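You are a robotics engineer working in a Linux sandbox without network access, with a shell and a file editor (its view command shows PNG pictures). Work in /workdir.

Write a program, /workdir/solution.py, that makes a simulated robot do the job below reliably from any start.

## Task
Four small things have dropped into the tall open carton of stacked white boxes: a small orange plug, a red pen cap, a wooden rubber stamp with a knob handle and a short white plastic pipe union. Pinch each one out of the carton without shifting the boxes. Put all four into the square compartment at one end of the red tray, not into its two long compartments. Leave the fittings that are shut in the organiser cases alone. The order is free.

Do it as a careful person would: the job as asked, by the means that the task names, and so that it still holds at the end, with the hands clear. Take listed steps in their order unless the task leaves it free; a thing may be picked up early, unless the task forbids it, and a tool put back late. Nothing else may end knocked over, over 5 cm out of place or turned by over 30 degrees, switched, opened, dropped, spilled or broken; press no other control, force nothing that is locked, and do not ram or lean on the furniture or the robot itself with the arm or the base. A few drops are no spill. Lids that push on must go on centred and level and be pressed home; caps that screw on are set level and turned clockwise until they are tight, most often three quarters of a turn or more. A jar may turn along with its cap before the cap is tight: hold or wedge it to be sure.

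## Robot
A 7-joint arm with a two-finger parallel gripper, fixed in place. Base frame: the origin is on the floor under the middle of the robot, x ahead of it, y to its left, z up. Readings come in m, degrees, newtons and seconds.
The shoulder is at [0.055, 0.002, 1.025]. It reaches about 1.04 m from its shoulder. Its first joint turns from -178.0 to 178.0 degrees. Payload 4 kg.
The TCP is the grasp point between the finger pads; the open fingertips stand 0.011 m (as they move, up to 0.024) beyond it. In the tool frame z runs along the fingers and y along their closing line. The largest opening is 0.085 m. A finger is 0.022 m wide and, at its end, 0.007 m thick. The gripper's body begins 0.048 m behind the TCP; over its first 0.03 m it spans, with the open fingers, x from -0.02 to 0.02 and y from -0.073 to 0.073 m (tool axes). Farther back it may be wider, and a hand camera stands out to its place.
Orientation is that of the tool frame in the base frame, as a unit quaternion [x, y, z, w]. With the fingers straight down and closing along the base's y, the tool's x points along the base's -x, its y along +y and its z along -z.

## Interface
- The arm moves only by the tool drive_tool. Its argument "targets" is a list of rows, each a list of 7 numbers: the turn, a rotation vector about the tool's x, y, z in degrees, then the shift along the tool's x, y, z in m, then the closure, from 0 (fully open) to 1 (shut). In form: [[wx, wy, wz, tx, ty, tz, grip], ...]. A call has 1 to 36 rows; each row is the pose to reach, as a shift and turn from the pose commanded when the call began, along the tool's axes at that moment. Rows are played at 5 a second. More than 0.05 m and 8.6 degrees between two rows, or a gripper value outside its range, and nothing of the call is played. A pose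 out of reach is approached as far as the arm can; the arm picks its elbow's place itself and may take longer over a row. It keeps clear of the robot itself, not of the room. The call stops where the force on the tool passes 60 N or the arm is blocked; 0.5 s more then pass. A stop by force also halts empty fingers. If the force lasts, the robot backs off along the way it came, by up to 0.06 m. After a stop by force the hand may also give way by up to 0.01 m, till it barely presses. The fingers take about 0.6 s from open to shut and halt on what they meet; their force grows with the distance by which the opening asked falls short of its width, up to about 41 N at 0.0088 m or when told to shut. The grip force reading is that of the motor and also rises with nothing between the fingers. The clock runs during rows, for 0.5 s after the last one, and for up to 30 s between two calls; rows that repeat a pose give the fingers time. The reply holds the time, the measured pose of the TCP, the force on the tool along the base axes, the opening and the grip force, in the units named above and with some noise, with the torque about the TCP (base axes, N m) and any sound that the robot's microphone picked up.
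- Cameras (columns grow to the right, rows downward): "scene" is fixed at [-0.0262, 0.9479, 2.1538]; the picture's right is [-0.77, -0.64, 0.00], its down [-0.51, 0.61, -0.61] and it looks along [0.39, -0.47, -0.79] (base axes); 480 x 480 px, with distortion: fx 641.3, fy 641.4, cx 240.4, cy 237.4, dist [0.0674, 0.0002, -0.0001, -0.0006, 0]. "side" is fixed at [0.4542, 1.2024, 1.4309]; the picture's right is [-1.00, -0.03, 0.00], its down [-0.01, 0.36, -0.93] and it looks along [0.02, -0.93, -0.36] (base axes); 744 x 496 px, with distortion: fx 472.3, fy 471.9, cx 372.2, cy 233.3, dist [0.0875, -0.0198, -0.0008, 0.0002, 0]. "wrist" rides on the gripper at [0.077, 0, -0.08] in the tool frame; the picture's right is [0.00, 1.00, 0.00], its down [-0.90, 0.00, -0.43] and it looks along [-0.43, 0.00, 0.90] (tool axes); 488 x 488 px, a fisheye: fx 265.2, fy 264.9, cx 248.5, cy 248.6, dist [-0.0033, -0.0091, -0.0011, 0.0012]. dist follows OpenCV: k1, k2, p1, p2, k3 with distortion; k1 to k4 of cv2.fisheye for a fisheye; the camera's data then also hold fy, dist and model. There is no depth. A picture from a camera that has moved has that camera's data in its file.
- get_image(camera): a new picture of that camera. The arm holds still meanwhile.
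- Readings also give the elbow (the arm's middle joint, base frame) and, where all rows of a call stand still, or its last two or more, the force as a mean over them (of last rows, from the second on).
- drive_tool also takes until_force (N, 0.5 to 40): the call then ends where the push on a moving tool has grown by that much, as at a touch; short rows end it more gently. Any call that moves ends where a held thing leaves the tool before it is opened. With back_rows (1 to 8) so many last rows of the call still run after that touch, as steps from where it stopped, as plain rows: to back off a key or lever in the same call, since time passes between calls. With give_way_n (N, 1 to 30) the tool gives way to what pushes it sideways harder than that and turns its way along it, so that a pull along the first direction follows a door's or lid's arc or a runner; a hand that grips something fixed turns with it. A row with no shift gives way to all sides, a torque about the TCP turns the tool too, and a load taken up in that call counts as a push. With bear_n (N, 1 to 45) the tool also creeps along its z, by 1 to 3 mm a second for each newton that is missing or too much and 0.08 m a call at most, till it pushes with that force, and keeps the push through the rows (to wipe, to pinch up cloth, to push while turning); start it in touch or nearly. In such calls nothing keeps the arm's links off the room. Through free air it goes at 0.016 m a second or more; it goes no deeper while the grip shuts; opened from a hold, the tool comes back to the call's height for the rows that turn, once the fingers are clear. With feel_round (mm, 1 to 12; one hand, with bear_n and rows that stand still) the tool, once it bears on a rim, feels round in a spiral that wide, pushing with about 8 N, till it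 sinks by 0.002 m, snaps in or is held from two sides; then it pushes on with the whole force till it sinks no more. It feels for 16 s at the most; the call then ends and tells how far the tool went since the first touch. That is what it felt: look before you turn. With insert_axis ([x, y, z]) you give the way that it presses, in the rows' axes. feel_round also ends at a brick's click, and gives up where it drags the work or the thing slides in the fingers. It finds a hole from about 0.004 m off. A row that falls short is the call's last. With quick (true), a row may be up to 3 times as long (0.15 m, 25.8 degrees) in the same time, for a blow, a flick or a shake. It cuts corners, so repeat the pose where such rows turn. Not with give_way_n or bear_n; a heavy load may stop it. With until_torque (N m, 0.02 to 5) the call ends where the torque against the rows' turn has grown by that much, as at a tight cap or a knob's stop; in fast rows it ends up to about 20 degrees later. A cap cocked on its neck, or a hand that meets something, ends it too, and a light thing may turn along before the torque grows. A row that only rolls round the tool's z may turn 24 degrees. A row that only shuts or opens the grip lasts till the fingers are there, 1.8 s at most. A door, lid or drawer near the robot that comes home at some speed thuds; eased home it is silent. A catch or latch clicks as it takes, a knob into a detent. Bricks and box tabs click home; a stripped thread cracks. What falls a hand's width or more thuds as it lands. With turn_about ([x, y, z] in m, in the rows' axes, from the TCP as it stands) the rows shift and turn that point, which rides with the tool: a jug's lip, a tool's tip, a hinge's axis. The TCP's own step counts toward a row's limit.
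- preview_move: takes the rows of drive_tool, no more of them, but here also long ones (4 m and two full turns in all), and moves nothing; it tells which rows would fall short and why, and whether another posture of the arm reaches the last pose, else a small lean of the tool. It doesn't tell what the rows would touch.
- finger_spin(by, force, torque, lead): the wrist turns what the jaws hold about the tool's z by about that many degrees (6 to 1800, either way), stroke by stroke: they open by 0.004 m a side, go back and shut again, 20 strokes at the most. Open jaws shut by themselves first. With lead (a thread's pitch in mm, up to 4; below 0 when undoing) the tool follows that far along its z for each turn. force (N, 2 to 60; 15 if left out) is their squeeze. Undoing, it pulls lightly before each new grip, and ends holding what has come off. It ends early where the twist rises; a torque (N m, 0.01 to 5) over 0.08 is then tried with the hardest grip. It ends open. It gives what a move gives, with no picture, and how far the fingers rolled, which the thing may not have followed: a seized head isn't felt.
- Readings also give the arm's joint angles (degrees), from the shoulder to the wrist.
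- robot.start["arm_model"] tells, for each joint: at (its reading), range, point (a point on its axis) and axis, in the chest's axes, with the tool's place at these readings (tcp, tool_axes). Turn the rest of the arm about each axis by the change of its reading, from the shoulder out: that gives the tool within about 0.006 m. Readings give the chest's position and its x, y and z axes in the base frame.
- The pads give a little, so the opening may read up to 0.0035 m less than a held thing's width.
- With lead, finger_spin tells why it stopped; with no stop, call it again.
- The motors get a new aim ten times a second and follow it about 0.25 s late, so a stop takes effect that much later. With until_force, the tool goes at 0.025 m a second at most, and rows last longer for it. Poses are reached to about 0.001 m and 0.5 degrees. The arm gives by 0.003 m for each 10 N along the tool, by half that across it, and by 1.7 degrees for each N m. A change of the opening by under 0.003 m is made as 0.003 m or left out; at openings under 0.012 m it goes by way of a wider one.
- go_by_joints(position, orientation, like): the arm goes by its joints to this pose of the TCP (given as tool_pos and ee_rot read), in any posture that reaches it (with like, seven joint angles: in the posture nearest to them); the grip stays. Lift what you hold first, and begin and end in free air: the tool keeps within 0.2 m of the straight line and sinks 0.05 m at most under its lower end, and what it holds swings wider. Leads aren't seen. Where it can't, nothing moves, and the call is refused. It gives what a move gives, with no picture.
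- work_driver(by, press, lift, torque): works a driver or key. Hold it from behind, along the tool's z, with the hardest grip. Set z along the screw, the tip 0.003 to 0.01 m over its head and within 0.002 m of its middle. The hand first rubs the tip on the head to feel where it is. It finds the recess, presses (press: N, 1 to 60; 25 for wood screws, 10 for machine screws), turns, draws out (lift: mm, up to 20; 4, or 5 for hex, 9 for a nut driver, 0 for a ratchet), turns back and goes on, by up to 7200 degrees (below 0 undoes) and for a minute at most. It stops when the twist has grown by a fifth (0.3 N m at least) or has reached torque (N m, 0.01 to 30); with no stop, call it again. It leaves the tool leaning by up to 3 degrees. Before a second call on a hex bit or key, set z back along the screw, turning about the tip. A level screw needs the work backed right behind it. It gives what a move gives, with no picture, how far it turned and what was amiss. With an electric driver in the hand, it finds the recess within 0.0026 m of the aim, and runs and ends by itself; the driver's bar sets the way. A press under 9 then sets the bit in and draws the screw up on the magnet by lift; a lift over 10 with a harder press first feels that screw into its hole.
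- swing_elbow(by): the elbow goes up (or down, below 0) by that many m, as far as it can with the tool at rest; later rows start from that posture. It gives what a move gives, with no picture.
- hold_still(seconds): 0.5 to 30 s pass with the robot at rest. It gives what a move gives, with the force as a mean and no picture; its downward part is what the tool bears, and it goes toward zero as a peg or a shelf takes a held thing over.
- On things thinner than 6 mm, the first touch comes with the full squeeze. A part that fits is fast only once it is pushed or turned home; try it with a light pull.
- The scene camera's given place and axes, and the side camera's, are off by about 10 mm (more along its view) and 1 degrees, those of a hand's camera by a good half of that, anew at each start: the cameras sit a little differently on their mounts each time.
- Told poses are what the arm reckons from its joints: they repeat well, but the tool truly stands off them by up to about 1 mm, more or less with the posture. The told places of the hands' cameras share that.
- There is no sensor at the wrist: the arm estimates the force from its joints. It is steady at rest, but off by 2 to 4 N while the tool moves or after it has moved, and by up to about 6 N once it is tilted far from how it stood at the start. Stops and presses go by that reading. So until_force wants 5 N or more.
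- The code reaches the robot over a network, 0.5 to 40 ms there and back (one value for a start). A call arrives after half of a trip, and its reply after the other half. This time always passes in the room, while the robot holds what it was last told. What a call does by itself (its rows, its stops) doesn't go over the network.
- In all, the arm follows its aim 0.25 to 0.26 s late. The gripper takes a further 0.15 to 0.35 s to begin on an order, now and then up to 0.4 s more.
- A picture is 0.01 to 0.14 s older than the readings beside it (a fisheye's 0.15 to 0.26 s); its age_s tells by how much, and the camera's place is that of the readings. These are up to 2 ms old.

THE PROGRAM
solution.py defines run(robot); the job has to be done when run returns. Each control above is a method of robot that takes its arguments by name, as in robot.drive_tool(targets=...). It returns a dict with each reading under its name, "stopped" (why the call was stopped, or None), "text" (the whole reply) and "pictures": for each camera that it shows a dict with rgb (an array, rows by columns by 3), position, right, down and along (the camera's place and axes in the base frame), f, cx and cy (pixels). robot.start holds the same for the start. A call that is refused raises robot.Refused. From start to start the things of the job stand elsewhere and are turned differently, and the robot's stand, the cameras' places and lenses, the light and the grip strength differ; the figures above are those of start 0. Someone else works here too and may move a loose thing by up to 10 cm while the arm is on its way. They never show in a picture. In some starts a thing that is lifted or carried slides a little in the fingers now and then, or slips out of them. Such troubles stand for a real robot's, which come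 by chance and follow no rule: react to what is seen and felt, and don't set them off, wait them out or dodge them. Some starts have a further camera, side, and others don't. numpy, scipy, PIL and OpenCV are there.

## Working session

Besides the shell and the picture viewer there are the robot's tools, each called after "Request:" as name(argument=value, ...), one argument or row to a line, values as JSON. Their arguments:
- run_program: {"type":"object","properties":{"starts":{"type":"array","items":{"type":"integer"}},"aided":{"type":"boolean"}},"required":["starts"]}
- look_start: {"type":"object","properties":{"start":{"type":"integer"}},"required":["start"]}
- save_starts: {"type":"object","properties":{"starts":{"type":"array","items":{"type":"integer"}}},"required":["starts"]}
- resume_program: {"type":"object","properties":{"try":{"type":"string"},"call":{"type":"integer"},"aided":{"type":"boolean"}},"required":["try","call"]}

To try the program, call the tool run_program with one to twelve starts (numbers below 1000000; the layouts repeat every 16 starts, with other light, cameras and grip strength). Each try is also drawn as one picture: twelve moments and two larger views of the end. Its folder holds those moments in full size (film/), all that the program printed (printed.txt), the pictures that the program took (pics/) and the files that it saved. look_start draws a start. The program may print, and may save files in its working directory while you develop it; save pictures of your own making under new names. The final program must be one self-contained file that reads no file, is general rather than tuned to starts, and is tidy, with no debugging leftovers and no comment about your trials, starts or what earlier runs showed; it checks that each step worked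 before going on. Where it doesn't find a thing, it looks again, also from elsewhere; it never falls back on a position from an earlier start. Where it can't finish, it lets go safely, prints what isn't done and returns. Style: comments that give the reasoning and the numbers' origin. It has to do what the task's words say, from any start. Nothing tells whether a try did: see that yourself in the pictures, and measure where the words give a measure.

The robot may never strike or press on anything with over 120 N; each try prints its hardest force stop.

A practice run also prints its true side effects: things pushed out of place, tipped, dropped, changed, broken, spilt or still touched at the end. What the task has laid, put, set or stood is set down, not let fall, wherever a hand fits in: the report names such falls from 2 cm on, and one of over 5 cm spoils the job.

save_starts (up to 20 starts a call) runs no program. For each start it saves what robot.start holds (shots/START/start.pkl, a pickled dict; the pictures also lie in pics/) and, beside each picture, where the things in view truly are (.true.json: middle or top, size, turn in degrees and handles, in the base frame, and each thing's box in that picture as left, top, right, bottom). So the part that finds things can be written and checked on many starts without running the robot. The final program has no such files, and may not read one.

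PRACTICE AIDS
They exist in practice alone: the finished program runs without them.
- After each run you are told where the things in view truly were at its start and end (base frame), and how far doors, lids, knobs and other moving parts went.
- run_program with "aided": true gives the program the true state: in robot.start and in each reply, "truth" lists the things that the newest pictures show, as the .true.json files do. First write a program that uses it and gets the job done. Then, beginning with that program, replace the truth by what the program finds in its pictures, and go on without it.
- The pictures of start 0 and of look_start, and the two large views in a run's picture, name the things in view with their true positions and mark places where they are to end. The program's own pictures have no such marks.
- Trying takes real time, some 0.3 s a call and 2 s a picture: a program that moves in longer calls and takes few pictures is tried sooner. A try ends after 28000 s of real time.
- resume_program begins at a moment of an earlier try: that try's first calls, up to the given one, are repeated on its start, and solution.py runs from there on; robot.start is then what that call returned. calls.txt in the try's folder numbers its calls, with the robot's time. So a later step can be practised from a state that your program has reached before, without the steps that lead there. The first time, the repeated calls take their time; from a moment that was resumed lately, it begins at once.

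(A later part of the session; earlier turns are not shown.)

View /workdir/dev/w.png

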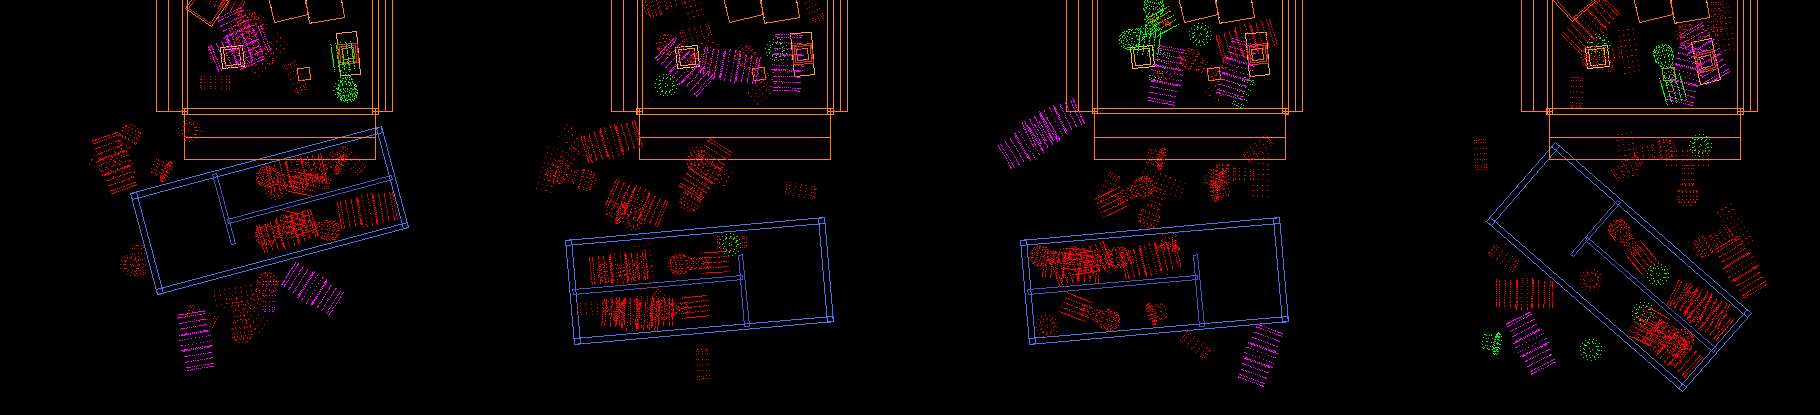

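```bash
cd /workdir && wc -l src/*.py dev/*.py && cat src/1_base.py src/2_arm.py
```

```text
   176 src/1_base.py
   176 src/2_arm.py
   175 src/3_world.py
   346 src/4_plan.py
   297 src/5_see.py
   309 src/6_find.py
   366 src/7_job.py
    73 dev/aided_tail.py
    38 dev/ba0.py
    44 dev/ba1.py
    29 dev/cam.py
    48 dev/edges.py
    18 dev/fing.py
    38 dev/handm.py
    34 dev/kin.py
    50 dev/lib.py
    12 dev/load.py
    25 dev/lying.py
     5 dev/maps.py
    17 dev/plantest.py
    17 dev/prof.py
     7 dev/sheet.py
    20 dev/summ.py
    19 dev/summ2.py
    49 dev/sweep.py
    28 dev/t.py
    12 dev/t1.py
    21 dev/t2.py
    47 dev/tail.py
    23 dev/traym.py
    15 dev/truthworld.py
    17 dev/v.py
     9 dev/w.py
  2560 total
"""Pinch four small things out of the tall carton and set them down in the tray's square compartment.

The hand's camera surveys the bench and is calibrated from that survey. Models of the carton, its boxes, the tray
and the four things are fitted to the pictures. Each grasp, path and set-down is then chosen by the room it leaves
between a model of the hand and those models, and is checked by a new picture or by the fingers' readings.

Lengths are in m and angles in radians. The sizes of the things were measured from calibrated pictures of them;
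where the things stand is always found anew.
"""
import itertools
from dataclasses import dataclass, replace
from functools import cached_property, lru_cache

import cv2
import numpy as np
from scipy import fft, ndimage
from scipy.optimize import least_squares
from scipy.sparse import coo_matrix
from scipy.sparse.csgraph import connected_components
from scipy.spatial import ConvexHull, cKDTree
from scipy.spatial.transform import Rotation

UP = np.array([0.0, 0.0, 1.0])
DEG = np.pi / 180


class Trouble(Exception):
    """A step didn't work; the caller looks again and tries anew, or gives up."""


# ---------------------------------------------------------------------------------------------------- geometry

def unit(v):
    return v / (np.linalg.norm(v, axis=-1, keepdims=True) + 1e-12)


def turn(rotvec):
    rotvec = np.array(rotvec, float)
    return Rotation.from_rotvec(rotvec.reshape(-1, 3)).as_matrix().reshape(rotvec.shape[:-1] + (3, 3))


def yawed(angle):
    return turn(np.multiply.outer(angle, UP))


def bearing(angle):
    return np.stack([np.cos(angle), np.sin(angle)], -1)


def wrap(angle):
    return (angle + np.pi) % (2 * np.pi) - np.pi


def grid(*axes):
    return np.stack(np.meshgrid(*axes, indexing="ij"), -1).reshape(-1, len(axes))


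@dataclass(frozen=True, eq=False)
class Frame:
    """A place p and axes R (columns), or a whole array of them."""
    p: np.ndarray
    R: np.ndarray

    def __matmul__(self, inner):
        return Frame(self.p + np.einsum("...ij,...j->...i", self.R, inner.p), self.R @ inner.R)

    def __getitem__(self, index):
        return Frame(self.p[index], self.R[index])

    def __len__(self):
        return len(self.p)

    @property
    def inverse(self):
        back = np.swapaxes(self.R, -1, -2)
        return Frame(-np.einsum("...ij,...j->...i", back, self.p), back)

    def out(self, points):
        """Own coordinates (n, 3) to outer ones (..., n, 3)."""
        return np.asarray(points) @ np.swapaxes(self.R, -1, -2) + self.p[..., None, :]

    def into(self, points):
        return (np.asarray(points) - self.p) @ self.R


def stacked(frames):
    """One flat array of frames from single frames or arrays of them."""
    return Frame(np.vstack([f.p.reshape(-1, 3) for f in frames]), np.vstack([f.R.reshape(-1, 3, 3) for f in frames]))


def level_frame(p, yaw=0.0):
    return Frame(np.array(p, float), yawed(yaw))


def heading_of(frame):
    return np.arctan2(frame.R[1, 0], frame.R[0, 0])


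def box_points(low, high, step):
    points = grid(*[np.linspace(a, b, max(2, round((b - a) / step) + 1)) for a, b in zip(low, high)])
    return points[(np.isclose(points, low) | np.isclose(points, high)).any(1)]


def tube_points(radius, z0, z1, step):
    angle, z = grid(np.linspace(0, 2 * np.pi, int(2 * np.pi * radius / step) + 1, endpoint=False),
                    np.linspace(z0, z1, int(abs(z1 - z0) / step) + 2)).T
    return np.c_[radius * np.cos(angle), radius * np.sin(angle), z]


@dataclass(frozen=True, eq=False)
class Solid:
    """A box, or a cylinder along its z, by its middle and half sizes."""
    frame: Frame
    half: np.ndarray
    round: bool = False

    def distance(self, points):
        q = np.abs((points - self.frame.p.astype(points.dtype)) @ self.frame.R.astype(points.dtype))
        hx, hy, hz = self.half.astype(points.dtype)
        if self.round:
            gaps = [np.hypot(q[..., 0], q[..., 1]) - hx, q[..., 2] - hz]
        else:
            gaps = [q[..., 0] - hx, q[..., 1] - hy, q[..., 2] - hz]
        return np.sqrt(sum(np.maximum(g, 0) ** 2 for g in gaps)) + np.minimum(np.maximum.reduce(gaps), 0)

    def hides(self, eye, points):
        """Whether the solid lies between an eye and each point."""
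        origin, ray = self.frame.into(eye), (points - eye) @ self.frame.R + 1e-12
        ends = (np.array([-self.half, self.half])[:, None] - origin) / ray
        enter, leave = ends.min(0).max(1), ends.max(0).min(1)
        if self.round:
            square = (ray[:, :2] ** 2).sum(1)
            nearest = -(ray[:, :2] @ origin[:2]) / square
            chord = np.sqrt(np.maximum(nearest ** 2 - (origin[:2] @ origin[:2] - self.half[0] ** 2) / square, 0))
            enter, leave = np.maximum(enter, nearest - chord), np.minimum(leave, nearest + chord)
        return np.maximum(enter, 0) < np.minimum(leave, 1)

    def shrunk(self, by):
        return replace(self, half=np.maximum(self.half - by, 1e-4))

    def within(self, outer):
        return replace(self, frame=outer @ self.frame)


def block(low, high, round=False):
    low, high = np.array(low, float), np.array(high, float)
    return Solid(level_frame((low + high) / 2), (high - low) / 2, round)


def distance_to(solids, points, far):
    """Distance of each point (..., 3) to the nearest solid; nothing beyond far matters."""
    flat = points.reshape(-1, 3).astype(np.float32)
    nearest = np.full(len(flat), far, np.float32)
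    x, y, z = flat.T.copy()
    for solid in solids:
        extent = np.abs(solid.frame.R) @ solid.half + far
        low, high = solid.frame.p - extent, solid.frame.p + extent
        near = np.flatnonzero((z < high[2]) & (x > low[0]) & (x < high[0]) & (y > low[1]) & (y < high[1]))
        if len(near):
            nearest[near] = np.minimum(nearest[near], solid.distance(flat[near]))
    return nearest.reshape(points.shape[:-1])


def hidden(solids, eye, points):
    result = np.zeros(len(points), bool)
    for solid in solids:
        result |= solid.hides(eye, points)
    return result


def clearance(solids, frames, points, far):
    """Least distance to the solids of a body (its surface points) in each of the frames."""
    batch = max(1, 200000 // len(points))
    return np.concatenate([distance_to(solids, frames[i:i + batch].out(points), far).min(-1)
                           for i in range(0, len(frames), batch)] or [np.zeros(0)])


# ----------------------------------------------------------------------------------------------- hand and arm

FULL_OPENING = 0.085
CAMERA_ON_TOOL = np.array([0.077, 0.0, -0.08])


def finger_knee(opening):
    """(y, z) of the joint that carries a finger. It rides on a 57.5 mm link, so the tips advance as they shut."""
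    out = 0.037 - (FULL_OPENING - opening) / 2
    return np.array([0.0132 + out, -0.0775 + np.sqrt(0.0575 ** 2 - out ** 2)])


def tip_depth(opening):
    """How far the fingertips stand beyond the TCP: 11 mm open, 24 mm shut."""
    return finger_knee(opening)[1] + 0.0445


def hand_parts(opening):
    """Surface points of the fingers' and the palm's convex parts, closer together than a finger is thick."""
    hinge, motor, knee = np.array([0.0132, -0.0775]), np.array([0.0306, -0.0835]), finger_knee(opening)
    swing = np.arctan2(0.037, 0.044) - np.arctan2(*(knee - hinge))
    crank = motor + 0.0317 * bearing(swing - 0.119)
    heel, tip, face = knee + [0.018, -0.0065], tip_depth(opening), opening / 2
    finger = [box_points([-0.011, face, tip - 0.0375], [0.011, face + 0.0075, tip], 0.0055),
              box_points([-0.0075, face + 0.013, tip - 0.0375], [0.0075, face + 0.0135, tip - 0.005], 0.0065)]
    for a, b, half_width in ((hinge, knee, 0.0195), (knee, heel, 0.0135), (heel, crank, 0.0135), (crank, motor, 0.01)):
        along = unit(b - a)
        link = box_points([-half_width, -0.006, -0.004], [half_width, 0.006, np.linalg.norm(b - a) + 0.004], 0.0085)
        finger.append(np.c_[link[:, 0], a + link[:, 1:2] * [along[1], -along[0]] + link[:, 2:] * along])
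    palm = box_points([-0.03, -0.02, -0.075], [0.03, 0.02, -0.064], 0.01)
    return finger + [part * [1, -1, 1] for part in finger] + [palm]


@lru_cache(maxsize=None)
def hand_points(opening):
    """Surface points of the whole hand and wrist in the tool frame."""
    return np.vstack(hand_parts(opening) + [
        box_points([-0.032, -0.0425, -0.1], [0.032, 0.0425, -0.075], 0.014),    # housing
        box_points([-0.059, -0.018, -0.116], [-0.035, 0.018, -0.076], 0.008),   # black box opposite the camera
        box_points([0.064, -0.015, -0.11], [0.099, 0.015, -0.077], 0.011),      # camera
        box_points([0.04, -0.047, -0.17], [0.076, 0.047, -0.142], 0.015),       # white module behind it
        tube_points(0.038, -0.1, -0.142, 0.014), tube_points(0.047, -0.142, -0.35, 0.02)])


def swung(lean):
    """The least turn that takes the fingers from straight down to a lean (a level vector, as long as the angle)."""
    return turn(np.stack([lean[..., 1], -lean[..., 0], np.zeros(lean.shape[:-1])], -1))


def hand_axes(lean, twist):
    """Tool axes for a lean; twist is the bearing of the camera's side of the hand."""
    return swung(np.asarray(lean, float)) @ yawed(twist) @ np.diag([1.0, -1.0, -1.0])


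class Arm:
    """Moves the robot and knows what it can reach."""

    def __init__(self, robot):
        self.robot, self.state, self.closure = robot, robot.start, 0.0
        model = robot.start["arm_model"]
        chest = np.array(robot.start["chest position"])
        joints = np.array(model["point"]) + chest
        self.shoulder = np.array([*joints[0, :2], joints[1, 2]])
        self.upper_arm, self.forearm, self.wrist_to_tcp = np.linalg.norm(
            [joints[3] - joints[1], joints[5] - joints[3], chest + model["tcp"] - joints[5]], axis=1)

    @property
    def tool(self):
        return Frame(np.array(self.state["tool_pos"], float), Rotation.from_quat(self.state["ee_rot"]).as_matrix())

    @property
    def opening(self):
        return self.state["gripper_width"]

    def azimuth(self, p):
        return np.arctan2(p[..., 1] - self.shoulder[1], p[..., 0] - self.shoulder[0])

    def polar(self, azimuth, radius, z, lean, twist=0.0):
        """A tool pose on a bearing from the shoulder, leaning outward with the camera on top."""
        return Frame(np.array([*(self.shoulder[:2] + radius * bearing(azimuth)), z]),
                     hand_axes(lean * bearing(azimuth), azimuth + twist))

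    def posture(self, tools):
        """Joint angles, elbow and wrist for these tool poses with the elbow straight up."""
        wrist = tools.p - self.wrist_to_tcp * tools.R[..., 2]
        line, azimuth = wrist - self.shoulder, self.azimuth(wrist)
        a, b, c = self.upper_arm, self.forearm, np.linalg.norm(line, axis=-1)
        rise = np.arcsin(line[..., 2] / c) + np.arccos(np.clip((a * a + c * c - b * b) / (2 * a * c), -1, 1))
        bend = np.arccos(np.clip((c * c - a * a - b * b) / (2 * a * b), -1, 1))
        elbow = self.shoulder + a * np.concatenate(
            [np.cos(rise)[..., None] * bearing(azimuth), np.sin(rise)[..., None]], -1)
        fore, fingers = unit(wrist - elbow), tools.R[..., 2]
        elbow_axis, wrist_axis = yawed(azimuth)[..., 1], unit(np.cross(fore, fingers))

        def about(axis, first, second):
            return np.arctan2((np.cross(first, second) * axis).sum(-1), (first * second).sum(-1))

        angles = [azimuth, np.pi / 2 - rise, 0 * rise, bend, -about(fore, elbow_axis, wrist_axis),
                  about(wrist_axis, fore, fingers), -about(fingers, wrist_axis, -tools.R[..., 1])]
        return np.stack(angles, -1), elbow, wrist

    def reaches(self, tools, spare=0.0):
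        """True where every joint keeps well off its stops, and the elbow and wrist off their stretched postures."""
        q = self.posture(tools)[0] / DEG
        return ((q[..., 3] > 16 + spare) & (q[..., 3] < 138 - spare) & (np.abs(q[..., 4]) < 100)
                & (q[..., 5] > 14) & (q[..., 5] < 112 - spare) & (np.abs(q[..., 6]) < 150 - spare))

    def lean_and_twist(self, tool):
        """The inverse of hand_axes, with the twist counted so that going there doesn't wind up the last joint."""
        fingers, azimuth = tool.R[:, 2], self.azimuth(tool.p)
        lean = np.arccos(np.clip(-fingers[2], -1, 1)) * unit(fingers[:2])
        side = swung(lean).T @ tool.R[:, 0]
        return lean, azimuth + wrap(np.arctan2(side[1], side[0]) - azimuth)

    def leaned(self, p, lean, twist):
        """Tool poses at the points p (n, 3), each leaning outward by as little more as the arm needs; and which work."""
        more = np.arange(0, 50, 0.5)[:, None] * DEG * bearing(self.azimuth(p))[:, None]
        axes = hand_axes(np.reshape(lean, (-1, 1, 2)) + more, np.reshape(twist, (-1, 1)))
        good = self.reaches(Frame(p[:, None], axes))
        return Frame(p, axes[np.arange(len(p)), good.argmax(1)]), good.any(1)

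    def within_reach(self, p, lean, twist):
        tools, good = self.leaned(p, lean, twist)
        return tools if good.all() else None

    def follow(self, tools, settle=3, **guard):
        """Play tool poses as rows. Three repeats let the arm come to rest before a picture, which is 0.25 s old."""
        order = list(range(len(tools))) + [len(tools) - 1] * settle
        for first in range(0, len(order), 36):
            rows = self.tool.inverse @ tools[order[first:first + 36]]
            turns = Rotation.from_matrix(rows.R).as_rotvec(degrees=True)
            self.state = self.robot.drive_tool(
                targets=np.c_[turns, rows.p, np.full(len(rows), self.closure)].tolist(), **guard)
            if self.state["stopped"]:
                return False
        return True

    def travel(self, poses, **how):
        """Follow closely spaced poses, leaving out as many as rows of 30 mm and 7.5 degrees allow."""
        kept, last = [], self.tool
        for index in range(len(poses) - 1):
            step = last.inverse @ poses[index + 1]
            if np.linalg.norm(step.p) > 0.03 or Rotation.from_matrix(step.R).magnitude() > 7.5 * DEG:
                kept.append(index)
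                last = poses[index]
        return self.follow(poses[kept + [len(poses) - 1]], **how)

    def glide(self, goal, step=0.03, **how):
        """Go straight to a pose, by step and at most 6 degrees a row."""
        now = self.tool
        change = Rotation.from_matrix(now.R.T @ goal.R).as_rotvec()
        rows = int(max(np.linalg.norm(goal.p - now.p) / step, np.linalg.norm(change) / (6 * DEG))) + 1
        share = np.arange(1, rows + 1)[:, None] / rows
        return self.follow(Frame(now.p + share * (goal.p - now.p), now.R @ turn(share * change)), **how)

    def set_fingers(self, opening):
        """Five still rows cover the gripper's delay (0.75 s at worst) and its travel."""
        self.closure = float(np.clip(1 - opening / FULL_OPENING, 0, 1))
        self.state = self.robot.drive_tool(targets=[[0, 0, 0, 0, 0, 0, self.closure]] * 5)

    def rest(self, seconds):
        self.state = self.robot.hold_still(seconds=seconds)

    def go_by_joints(self, goal):
        """Go to a pose in free air and arrive with the elbow up."""
        self.state = self.robot.go_by_joints(
            position=goal.p.tolist(), orientation=Rotation.from_matrix(goal.R).as_quat().tolist(),
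            like=(self.posture(goal)[0] / DEG).tolist())

    def raise_elbow(self):
        """The elbow drifts sideways as the arm works, but reach and clearance are reckoned with it up."""
        sag = self.posture(self.tool)[1][2] - self.state["elbow"][2]
        if sag > 0.012:
            self.state = self.robot.swing_elbow(by=float(sag))
```

```bash
cd /workdir && cat src/3_world.py src/4_plan.py
```

```text
# ------------------------------------------------------------------------------------------------- the things

@dataclass(frozen=True, eq=False)
class Kind:
    """A thing turned about its z, with its foot at z = 0."""
    name: str
    profile: tuple          # (radius, z) from the foot up
    bore: float             # radius of the hole in its top, or 0
    base: tuple             # half length, half width and height of a block under it, or ()
    pinch_z: float          # where the pads take it
    pinch_width: float

    @property
    def height(self):
        return self.profile[-1][1]

    def middle(self, frame):
        return frame.p + frame.R[:, 2] * self.height / 2

    def shift(self, first, second):
        """How far its ends, or a corner of its base, lie apart in two frames. A half turn changes nothing."""
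        ends = np.array([[0, 0, 0], [0, 0, self.height], self.base or (0, 0, 0)])
        same = [ends, ends * [-1, -1, 1]] + [[0, 0, self.height] - ends] * (self is UNION)
        return min(np.linalg.norm(first.out(ends) - second.out(other), axis=1).max() for other in same)

    @cached_property
    def solids(self):
        parts = [block([-max(r0, r1)] * 2 + [z0], [max(r0, r1)] * 2 + [z1], round=True)
                 for (r0, z0), (r1, z1) in zip(self.profile, self.profile[1:]) if z1 > z0]
        if self.base:
            parts.append(block([-self.base[0], -self.base[1], 0], self.base))
        return parts

    @cached_property
    def points(self):
        radii, heights = np.array(self.profile).T
        levels = [(np.interp(z, heights, radii), z) for z in np.arange(heights[0] + 0.004, heights[-1], 0.008)]
        foot = [(r, heights[0]) for r in np.arange(0.002, radii[0] - 0.003, 0.007)]
        parts = [tube_points(r, z, z, 0.006)[::2] for r, z in foot + levels + list(self.profile)]
        if self.base:
            parts.append(box_points([-self.base[0], -self.base[1], 0], self.base, 0.0075))
        return np.vstack(parts)

    @cached_property
    def rests(self):
        """The frames in which it can rest with its middle over the origin of a level floor, upright first."""
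        def on_its_side(low_radius, roll):
            # It rolls on its widest part near the foot and on the part near the top that touches next.
            z0 = self.base[2] if self.base else max(z for r, z in self.profile if r == low_radius)
            dip = min(np.arctan2(low_radius - r, z - z0) for r, z in self.profile if z > z0)
            lies_flat = z0 > self.height / 2
            return turn([0, np.pi / 2 + (0 if lies_flat else dip), 0]) @ yawed(roll)

        if self.base:
            axes = [np.eye(3), on_its_side(self.base[1], np.pi / 2), on_its_side(self.base[0], 0)]
        else:
            axes = [np.eye(3), on_its_side(max(r for r, z in self.profile), 0)]
            if self.profile[0][0] != self.profile[-1][0]:
                axes.append(turn([0, np.pi, 0]))
        return [Frame(np.array([*(-R[:2, 2] * self.height / 2), -(self.points @ R[2]).min()]), R) for R in axes]


def resting(kind, frame):
    """The nearest frame in which a thing that is let go lies flat, on the floor that it touches now."""
    ups = [rest.R[2] * [sx, sy, 1] for rest in kind.rests for sx, sy in ((1, 1), (-1, -1))]
    if not kind.base:
        ups = [np.append(np.hypot(*up[:2]) * unit(frame.R[2, :2]), up[2]) for up in ups]
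    axes = Rotation.align_vectors([UP], [frame.R @ max(ups, key=lambda up: up @ frame.R[2])])[0].as_matrix() @ frame.R
    low = frame.out(kind.points)[:, 2].min() - (kind.points @ axes[2]).min()
    return Frame(np.append((kind.middle(frame) - axes[:, 2] * kind.height / 2)[:2], low), axes)


PLUG = Kind("orange plug", ((0.0155, 0), (0.0155, 0.002), (0.0114, 0.002), (0.0106, 0.02)), 0.0086, (), 0.0165, 0.023)
CAP = Kind("red pen cap", ((0.0086, 0), (0.0086, 0.0395), (0.0068, 0.042)), 0, (), 0.032, 0.018)
STAMP = Kind("rubber stamp", ((0.008, 0.0205), (0.008, 0.046), (0.014, 0.0585), (0.014, 0.069), (0.0115, 0.074),
                              (0.0062, 0.078)), 0, (0.0305, 0.0145, 0.0205), 0.064, 0.028)
UNION = Kind("pipe union", ((0.0191, 0), (0.0191, 0.0295), (0.0222, 0.0295), (0.0222, 0.0505), (0.0191, 0.0505),
                            (0.0191, 0.08)), 0.0143, (), 0.069, 0.038)
# Low things go first: for them the hand must dip deepest into the compartment, so it has to be emptiest.
KINDS = (PLUG, CAP, STAMP, UNION)

# The tray's frame lies in the middle of its rim, with x toward the square compartment.
TRAY_HALF = (0.1815, 0.0705)
TRAY_HEIGHT, TRAY_FLOOR, DIVIDER_TOP, DIVIDER_X, DIVIDER_END = 0.0875, -0.0835, -0.0165, 0.062, 0.03
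SQUARE_LOW, SQUARE_HIGH = np.array([0.066, -0.066]), np.array([0.177, 0.066])

# The carton's frame lies in the middle of its rim, with y along it. Its flaps hang down outside.
CARTON_HALF, CARTON_HEIGHT, FLAP_LENGTH = (0.136, 0.216), 0.308, 0.145


def walls(half, depth, thickness):
    """The four walls under a rectangular rim."""
    (x, y), t = half, thickness / 2
    return ([block([s * x - t, -y - t, -depth], [s * x + t, y + t, 0]) for s in (-1, 1)]
            + [block([-x - t, s * y - t, -depth], [x + t, s * y + t, 0]) for s in (-1, 1)])


TRAY_WALLS = walls(TRAY_HALF, TRAY_HEIGHT, 0.008) + [
    block([DIVIDER_X - 0.003, -TRAY_HALF[1], TRAY_FLOOR], [DIVIDER_X + 0.003, DIVIDER_END + 0.002, DIVIDER_TOP]),
    block([-TRAY_HALF[0], -0.003, TRAY_FLOOR], [DIVIDER_X, 0.003, DIVIDER_TOP])]


def flap_hinge(side):
    """Frame on the middle of one of the carton's four sides: x points out, y along the hinge. Also half its length."""
    axes = yawed(side * np.pi / 2)
    return Frame(axes[:, 0] * CARTON_HALF[side % 2], axes), CARTON_HALF[1 - side % 2]


def flap(side, angle):
    """A flap that stands off the wall by angle, filled in down to the wall so that no finger goes behind it."""
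    hinge, half = flap_hinge(side)
    return [block([-0.004, -half, -FLAP_LENGTH], [0.005, half, 0]).within(hinge @ Frame(np.zeros(3), turn([0, -a, 0])))
            for a in (angle, angle / 2)]


class World:
    """What is known of the bench."""

    def __init__(self):
        self.tray = None        # Frame
        self.carton = None      # Frame
        self.flaps = []         # angle of each flap off its wall
        self.fill = None        # height of the packed boxes' top layer in the carton
        self.boxes = []         # Solids: the boxes stacked on that layer
        self.clutter = []       # Solids: whatever else stands on and behind the bench
        self.things = {}        # Kind: Frame

    @property
    def bench(self):
        return self.tray.p[2] - TRAY_HEIGHT

    @property
    def square(self):
        """The middle of the square compartment, half way down."""
        return self.tray.out([[*(SQUARE_LOW + SQUARE_HIGH) / 2, TRAY_FLOOR / 2]])[0]

    def floors(self):
        """The level surfaces on which things stand."""
        x, y = CARTON_HALF
        return [block([-2, -2, 0], [2, 2, self.bench]),
                block([-x, -y, -CARTON_HEIGHT], [x, y, self.fill - self.carton.p[2]]).within(self.carton),
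                block([-TRAY_HALF[0], -TRAY_HALF[1], -TRAY_HEIGHT], [*TRAY_HALF, TRAY_FLOOR]).within(self.tray)]

    def fixtures(self):
        carton = walls(CARTON_HALF, CARTON_HEIGHT, 0.008) + [s for i, a in enumerate(self.flaps) for s in flap(i, a)]
        return ([s.within(self.carton) for s in carton] + [s.within(self.tray) for s in TRAY_WALLS]
                + self.boxes + self.clutter)

    def thing_solids(self, but=None):
        return [solid.within(frame) for kind, frame in self.things.items() if kind is not but for solid in kind.solids]

    def obstacles(self, but=None):
        """Everything that stands up from the floors, save one thing."""
        return self.fixtures() + self.thing_solids(but)

    def spots(self, middle, reach):
        """Points 4 mm apart on the open parts of the floors and the boxes' tops, within reach of a middle."""
        places = grid(*[np.arange(-reach, reach, 0.004)] * 2)
        places = middle[:2] + places[np.linalg.norm(places, axis=1) < reach]
        spots = []
        for floor in self.floors() + self.boxes:
            points = np.c_[places, np.full(len(places), floor.frame.p[2] + floor.half[2])]
            spots.append(points[floor.distance(points) < 1e-4])
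        spots = np.vstack(spots)
        return spots[distance_to(self.floors() + self.fixtures(), spots + 0.008 * UP, 0.01) > 0.004]

    def in_square(self, kind):
        """Whether a thing lies down in the square compartment; 4 mm allow for the error of the fits."""
        if kind not in self.things:
            return False
        points = self.tray.into(self.things[kind].out(kind.points))
        return bool((points[:, :2] > SQUARE_LOW - 0.004).all() and (points[:, :2] < SQUARE_HIGH + 0.006).all()
                    and points[:, 2].min() < TRAY_FLOOR + 0.04)


# --------------------------------------------------------------------------------------------------- planning

ENOUGH = 0.009          # clearance beyond this gains nothing: pose and model errors add up to some 3 mm
FLOOR_GAP = 0.003       # of the fingertips over a floor
PLAY = 0.016            # by which the fingers open wider than a thing to go round it
RELEASE_PLAY = 0.009    # and to let it go


@dataclass(frozen=True, eq=False)
class Move:
    """A tool pose at a thing, the opening there, its clearance, its merit, and the width between the pads."""
    tool: Frame
    opening: float
    room: float
    merit: float
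    width: float = 0.0


@dataclass(frozen=True, eq=False)
class Load:
    """A thing in the fingers."""
    kind: Kind
    held: Frame             # its frame in the tool's
    width: float
    up: np.ndarray          # what was up when it was pinched, in the tool's axes

    @property
    def release(self):
        return round(self.width + RELEASE_PLAY, 3)

    @cached_property
    def body(self):
        return self.held.out(self.kind.points)

    @cached_property
    def fingers(self):
        """The part of the hand that can get below the tray's rim."""
        hand = hand_points(self.release)
        return hand[hand[:, 2] > -0.118]

    @cached_property
    def rests(self):
        """The thing's resting frames that keep the hand above it."""
        kind, up = self.kind, self.up @ self.held.R
        if kind.base:
            ups = [rest.R[2] * [sx, sy, 1] for rest in kind.rests for sx, sy in ((1, 1), (-1, -1))][1:]
        else:
            side = np.append(np.hypot(*kind.rests[1].R[2, :2]) * unit(up[:2]), kind.rests[1].R[2, 2])
            ups = [UP] + [-UP] * (kind is not CAP) + [side] * int(abs(up[2]) < 0.7)
        if kind is PLUG:
            # It tips over only at 60 degrees, so it may land 15 degrees askew, which lets the hand stand straighter.
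            ups.append(UP - np.tan(15 * DEG) * np.append(unit(self.held.R[2, :2]), 0))
        axes = [Rotation.align_vectors([UP], [u])[0].as_matrix() for u in ups if (self.held.R @ u)[2] < -0.55]
        return [Frame(np.array([*(-R[:2, 2] * kind.height / 2), -(kind.points @ R[2]).min()]), R) for R in axes]


def tightness(room):
    """The cost of a clearance: 1 at 4 mm, and e times as much for each 3 mm less."""
    return np.exp((0.004 - room) / 0.003)


def best_first(bounds, exact):
    """Yield (index, value) in falling order of exact(index), which is worked out only where its bound asks for it."""
    known = {}
    for index in np.argsort(-bounds):
        while known and max(known.values()) >= bounds[index]:
            top = max(known, key=known.get)
            yield top, known.pop(top)
        known[index] = exact(index)
    yield from sorted(known.items(), key=lambda item: -item[1])


class Planner:
    def __init__(self, arm, world):
        self.arm, self.world = arm, world

    def leg(self, start, goal, step=0.012):
        """Poses along a straight line, leaning outward where the reach asks for it; None if that doesn't do."""
        (lean0, twist0), (lean1, twist1) = self.arm.lean_and_twist(start), self.arm.lean_and_twist(goal)
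        swing = np.linalg.norm(lean1 - lean0) + abs(twist1 - twist0)
        share = np.linspace(0, 1, int(max(np.linalg.norm(goal.p - start.p) / step, swing / (3 * DEG))) + 2)[1:, None]
        poses = self.arm.within_reach(start.p + share * (goal.p - start.p), lean0 + share * (lean1 - lean0),
                                      twist0 + share[:, 0] * (twist1 - twist0))
        if poses is None:
            return None
        axes = np.concatenate([start.R[None], poses.R])
        jumps = Rotation.from_matrix(np.swapaxes(axes[:-1], 1, 2) @ axes[1:]).magnitude()
        return poses if jumps.max() < 7 * DEG else None

    def room_along(self, poses, points, solids, far):
        """Clearance of the hand, what it holds, and the forearm (a 50 mm tube, with 15 mm for the elbow's drift)."""
        _, elbow, wrist = self.arm.posture(poses)
        forearm = wrist[:, None] + np.linspace(0.1, 1, 10)[:, None] * (elbow - wrist)[:, None]
        return min(clearance(solids, poses, points, far).min(), distance_to(solids, forearm, far + 0.065).min() - 0.065)

    def route(self, start, goal, points, solids):
        """Legs from start to goal: straight if that is clear, else up, across and down, stepping aside if need be."""
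        ends = self.room_along(stacked([start, goal]), points, solids, 0.025)
        top = max(start.p[2], goal.p[2])
        asides = [np.zeros(3)] + [r * np.array([*bearing(a), 0]) for r in (0.04, 0.08) for a in np.arange(8) * np.pi / 4]
        checked = {}

        def clear_leg(a, b, need):
            key = (a.p.tobytes(), a.R.tobytes(), b.p.tobytes(), b.R.tobytes())
            if key not in checked:
                poses = self.leg(a, b)
                checked[key] = poses, -1 if poses is None else self.room_along(poses, points, solids, 0.025)
            return checked[key][0] if checked[key][1] >= need else None

        def way_up(end, z, need, downward):
            for aside in asides:
                corners = [Frame(end.p + aside, end.R), Frame(np.array([*(end.p + aside)[:2], z]), end.R)]
                lean, twist = self.arm.lean_and_twist(end)
                corners = self.arm.within_reach(np.array([c.p for c in corners]), lean, twist)
                if corners is None:
                    continue
                pairs = [(a, b) for a, b in ((end, corners[0]), (corners[0], corners[1]))
                         if np.linalg.norm(a.p - b.p) > 0.002]
                legs = [clear_leg(*(pair[::-1] if downward else pair), need) for pair in pairs]
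                if all(leg is not None for leg in legs):
                    return legs[::-1] if downward else legs, corners[1]
            return None, None

        for wish in (0.02, 0.012, 0.006):
            need = np.clip(ends - 0.001, 0.001, wish)
            straight = clear_leg(start, goal, need)
            if straight is not None:
                return [straight]
            for z in np.arange(top, max(top, self.world.carton.p[2] + 0.2) + 0.01, 0.025):
                rise, first = way_up(start, z, need, False)
                fall, last = way_up(goal, z, need, True)
                across = None if rise is None or fall is None else clear_leg(first, last, need)
                if across is not None:
                    return rise + [across] + fall
        raise Trouble("no clear way for the hand")

    def vantages(self, target, count, height, spread, points):
        """Poses at one height that show a target from sides as different as can be, in a short order."""
        arm, world = self.arm, self.world
        x, y, roll = grid(*[np.linspace(-spread, spread, 11)] * 2, np.array([-35, 0, 35]) * DEG).T
        p = np.c_[target[0] + x, target[1] + y, np.full(len(x), height)]
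        twist, toward = arm.azimuth(p) + roll, -np.c_[x, y]
        # The camera looks back at the fingers by 25 degrees, and the target belongs a little over the picture's middle.
        lean = 0.7 * unit(toward) * np.arctan2(np.hypot(x, y), height + 0.1 - target[2])[:, None] + 18 * DEG * bearing(twist)
        tools, good = arm.leaned(p, lean, twist)
        eyes = tools.out([CAMERA_ON_TOOL])[:, 0]
        sight = np.einsum("nji,nj->ni", tools.R, unit(target - eyes))
        backward, sideways = np.arctan2(-sight[:, 0], sight[:, 2]), np.arcsin(sight[:, 1])
        good &= (backward > -8 * DEG) & (backward < 36 * DEG) & (np.abs(sideways) < 30 * DEG) & (np.hypot(x, y) <= spread)
        good &= np.linalg.norm((arm.posture(tools)[2] - arm.shoulder)[:, :2], axis=1) > 0.1
        good &= ~hidden([solid.shrunk(0.002) for solid in world.fixtures() if solid.distance(target) > 0], target, eyes)
        # Of the room little is known, so the hand stays over the ground between the robot, the carton and the tray.
        corners = grid([-1, 1], [-1, 1], [0])
        ground = ConvexHull(np.vstack([world.carton.out(corners * [*CARTON_HALF, 0])[:, :2],
                                       world.tray.out(corners * [*np.add(TRAY_HALF, 0.1), 0])[:, :2],
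                                       arm.shoulder[:2] + 0.3 * bearing(np.arange(12) * 30 * DEG)])).equations
        good &= (tools.out(points[::20])[..., :2] @ ground[:, :2].T + ground[:, 2]).max((1, 2)) < 0
        good[good] = clearance(world.obstacles(), tools[good], points[::5], 0.04) > 0.025
        if not good.any():
            return []
        tools, traits = tools[good], np.c_[unit(eyes - target), 0.15 * roll][good]
        chosen = [np.linalg.norm(traits[:, :2], axis=1).argmin()]
        while len(chosen) < min(count, len(tools)):
            chosen.append(cKDTree(traits[chosen]).query(traits)[0].argmax())
        order = [arm.tool]
        while chosen:
            order.append(tools[chosen.pop(np.linalg.norm(tools.p[chosen] - order[-1].p, axis=1).argmin())])
        return order[1:]

    def way_out(self, tool, rise):
        """The straight way up from a pose at a thing; None if the arm can't follow it."""
        return self.leg(tool, Frame(tool.p + rise * UP, tool.R), step=0.008)

    def lift(self, tool, points, kind, rise):
        """The way up with a thing in the fingers, slanted a little if that draws it away from what stands beside it."""
        solids, ways = self.world.obstacles(but=kind), []
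        for slant in [np.zeros(2)] + [r * bearing(a) for r in (0.1, 0.25) for a in np.arange(8) * np.pi / 4]:
            way = self.leg(tool, Frame(tool.p + rise * np.append(slant, 1), tool.R), step=0.006)
            if way is not None:
                ways.append((tightness(clearance(solids, way, points, ENOUGH)).mean() + 0.2 * np.hypot(*slant), way))
        if not ways:
            raise Trouble("the arm can't lift from here")
        return min(ways, key=lambda item: item[0])[1]

    def grasps(self, kind):
        """Pinches across the thing's axis, best first. A pinch askew to the axis would wrench the thing round."""
        thing = self.world.things[kind]
        axis, spot = thing.R[:, 2], thing.out([[0, 0, kind.pinch_z]])[0]
        if abs(axis[2]) < 0.7 and not kind.base:
            spot = thing.out([[0, 0, kind.height / 2]])[0]
        elif axis[2] < 0:
            spot = thing.out([[0, 0, kind.height - kind.pinch_z]])[0]
        width = 2 * max(r for r, z in kind.profile) if axis[2] < 0.7 else kind.pinch_width
        # A long straight wall may also be taken nearer to its top, where that clears something.
        lean, heading, side, higher = grid(np.r_[0.5, 7, 13:53:3] * DEG, self.arm.azimuth(spot) + np.arange(36) * 10 * DEG,
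                                           [1, -1], [0, 0.005, 0.01] if kind is UNION and axis[2] > 0.9 else [0]).T
        fingers = swung(lean[:, None] * bearing(heading)) @ -UP
        upright = abs(axis[2]) > 0.98
        closing = unit(np.cross(fingers, UP if upright else axis)) * side[:, None]
        axes = np.stack([np.cross(closing, fingers), closing, fingers], -1)
        # The spot lies 11 mm inside the tips, which is half a pad's width, unless the floor keeps the tips higher.
        p = spot - (tip_depth(width) - 0.011) * fingers
        floor = thing.out(kind.points)[:, 2].min() + (0.002 if kind is PLUG and axis[2] > 0.7 else 0)
        tips = grid([-0.011, 0.011], [-width / 2 - PLAY, width / 2 + PLAY], [tip_depth(width - 0.003)])
        raised = np.maximum(floor + FLOOR_GAP - Frame(p, axes).out(tips)[..., 2].min(1), 0)
        tools = Frame(p + (raised + higher)[:, None] * UP, axes)
        usable = self.arm.reaches(tools, spare=3) & (raised < 0.007) & (np.abs(closing[:, 2]) < 0.45)
        tools, lean, raised = tools[usable], lean[usable], (raised + higher)[usable]
        roll = self.arm.posture(tools)[0][:, 6]
        penalty = 0.3 * lean + 0.05 * np.abs(roll) + 50 * raised + 0.5 * np.maximum(-tools.R[:, 2, 0], 0)
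        solids = self.world.obstacles(but=kind)
        own = [solid.within(thing) for solid in kind.solids]
        # With less play the hand fits into tighter spots, but has to be aimed better.
        choices = [(index, play) for play in (PLAY, 0.01) for index in range(len(tools))]
        bounds = -np.concatenate([tightness(clearance(solids, tools, hand_points(width + play)[::5], ENOUGH))
                                  + penalty + tightness(play / 2) for play in (PLAY, 0.01)])
        rooms = {}

        def merit(choice):
            index, play = choices[choice]
            hand, way = hand_points(width + play), self.way_out(tools[index], self.hover_height(kind, tools[index]))
            if way is None or clearance(own, way, hand, ENOUGH).min() < 0.0005:
                return -np.inf
            rooms[choice] = self.room_along(stacked([tools[index], way]), hand, solids, ENOUGH)
            return -tightness(rooms[choice]) - penalty[index] - tightness(play / 2)

        for choice, value in best_first(bounds, merit):
            if rooms.get(choice, -1) < 0.001:
                return
            yield Move(tools[choices[choice][0]], width + choices[choice][1], rooms[choice], value, width)

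    def hover_height(self, kind, tool):
        """How far over a grasp the fingertips are clear of the thing and of whatever stands close round it."""
        thing = self.world.things[kind]
        top = thing.out(kind.points)[:, 2].max()
        for rim, half in ((self.world.carton, CARTON_HALF), (self.world.tray, TRAY_HALF)):
            if (np.abs(rim.into(thing.p)[:2]) < np.array(half) + 0.03).all() and thing.p[2] > rim.p[2] - 0.1:
                top = max(top, rim.p[2])
        return top + 0.045 - tool.p[2]

    def places(self, load, spacing):
        """The tool poses that stand a load on the floor of the square compartment, with a rough clearance each."""
        tray, kind = self.world.tray, load.kind
        x, y, yaw = grid(*[np.arange(low + 0.012, high - 0.011, spacing) for low, high in zip(SQUARE_LOW, SQUARE_HIGH)],
                         np.arange(0, 2 * np.pi, spacing * 2000 * DEG)).T
        on_floor = tray @ Frame(np.c_[x, y, np.full(len(x), TRAY_FLOOR)], yawed(yaw))
        tools = stacked([on_floor @ rest @ load.held.inverse for rest in load.rests])
        tools = tools[self.arm.reaches(tools, spare=3)]
        tools = tools[clearance(self.tray_limits(kind), tools, load.body[::5], 0.002) > 0.001]
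        if not len(tools):
            raise Trouble(f"no room for the {kind.name}")
        room = np.minimum(clearance(self.tray_limits(kind), tools, load.body[::3], ENOUGH),
                          clearance(self.tray_solids(kind), tools, load.fingers[::5], ENOUGH))
        return tools[room > min(0.001, room.max() - 0.002)], room[room > min(0.001, room.max() - 0.002)]

    def tray_solids(self, kind):
        return [solid for solid in self.world.obstacles(but=kind) if solid.distance(self.world.tray.p) < 0.45]

    def tray_limits(self, kind):
        """For a thing, the gap in the cross divider counts as a wall, so that none stands partly in a long compartment."""
        return self.tray_solids(kind) + [
            block([0, -TRAY_HALF[1], TRAY_FLOOR], [SQUARE_LOW[0], TRAY_HALF[1], DIVIDER_TOP]).within(self.world.tray)]

    def reserve(self, loads):
        """Share out the compartment among loads that come in this order; returns the space that the later ones need.

        Each load in turn moves to its best place while the others stand, from a few different beginnings.
        """
        if len(loads) < 2:
            return np.zeros((0, 3))
        options = [self.places(load, 0.0075) for load in loads]
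        shapes = [np.vstack([load.body[::2], load.fingers[::3]]) for load in loads]

        @lru_cache(maxsize=None)
        def crowding(mover, other, pick):
            tools, fixed = options[mover][0], options[other][0][pick]
            first = loads[min(mover, other)]
            later = (fixed @ first.held).inverse @ tools if mover > other else (tools @ first.held).inverse @ fixed
            return tightness(clearance(first.kind.solids, later, shapes[max(mover, other)], 2 * ENOUGH))

        def cost(mover, picks, others):
            return tightness(options[mover][1]) + sum(crowding(mover, other, picks[other]) for other in others)

        random, everyone, results = np.random.default_rng(0), range(len(loads)), []
        for _ in range(2 * len(loads)):
            picks = [random.integers(len(tools)) for tools, room in options]
            for mover in np.tile(random.permutation(len(loads)), 3):
                picks[mover] = cost(mover, picks, [i for i in everyone if i != mover]).argmin()
            results.append((sum(cost(i, picks, range(i))[picks[i]] for i in everyone), picks))
        picks = min(results)[1]
        return np.vstack([options[i][0][picks[i]].out(shapes[i]) for i in everyone[1:]])

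    def set_down(self, load, reserved):
        """The best pose in which to let go of a load, keeping clear of the reserved points as well."""
        tools, rough = self.places(load, 0.005)
        solids, limits, hand = self.tray_solids(load.kind), self.tray_limits(load.kind), hand_points(load.release)
        # A lying thing may roll, so standing straight is preferred; so is a last joint near its middle.
        things = tools @ load.held
        extra = 0.03 * np.abs(self.arm.posture(tools)[0][:, 6]) + 0.3 * (np.abs(things.R[:, 2, 2]) < 0.99)
        if len(reserved):
            extra += tightness(clearance(load.kind.solids, things.inverse, reserved, 2 * ENOUGH))
        rooms = {}

        def merit(index):
            rooms[index] = min(clearance(solids, tools[index:index + 1], hand, ENOUGH)[0],
                               clearance(limits, tools[index:index + 1], load.body, ENOUGH)[0])
            return -tightness(rooms[index]) - extra[index]

        for index, value in itertools.islice(best_first(-tightness(rough) - extra, merit), 60):
            way = self.way_out(tools[index], TRAY_HEIGHT + 0.02)
            if way is not None and rooms[index] > 0 and self.room_along(
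                    way, np.vstack([hand, load.body]), solids, ENOUGH) > rooms[index] - 0.0015:
                return Move(tools[index], load.release, rooms[index], value)
        raise Trouble(f"no room for the {load.kind.name}")

    def load_of(self, kind, grasp):
        return Load(kind, grasp.tool.inverse @ self.world.things[kind], grasp.width, grasp.tool.R[2])

    def pick(self, kind, later):
        """The best grasp that also lets the hand into the compartment, and the space to keep for the later kinds."""
        grasps = list(itertools.islice(self.grasps(kind), 60))
        if not grasps:
            raise Trouble(f"no clear grasp for the {kind.name}")
        coming = [self.load_of(other, grasp) for other in later for grasp in itertools.islice(self.grasps(other), 1)]
        try:
            reserved = self.reserve([self.load_of(kind, grasps[0])] + coming)
        except Trouble:
            reserved = np.zeros((0, 3))
        totals = {}
        for grasp in grasps:
            load = self.load_of(kind, grasp)
            # Grasps that hold a thing alike allow the same set-downs.
            likeness = tuple(np.round(np.r_[load.up * 20, np.abs(load.held.R[:, 0 if kind.base else 2]) * 3]))
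            best = max(totals.values(), key=lambda total: total[0], default=(-np.inf, None))
            if len(totals) >= 10 or best[0] > grasp.merit - 0.6:
                break
            if likeness not in totals:
                try:
                    totals[likeness] = grasp.merit + self.set_down(load, reserved).merit, grasp
                except Trouble:
                    totals[likeness] = -np.inf, None
        grasp = max(totals.values(), key=lambda total: total[0])[1]
        if grasp is None:
            raise Trouble(f"no room for the {kind.name}")
        return grasp, reserved
```

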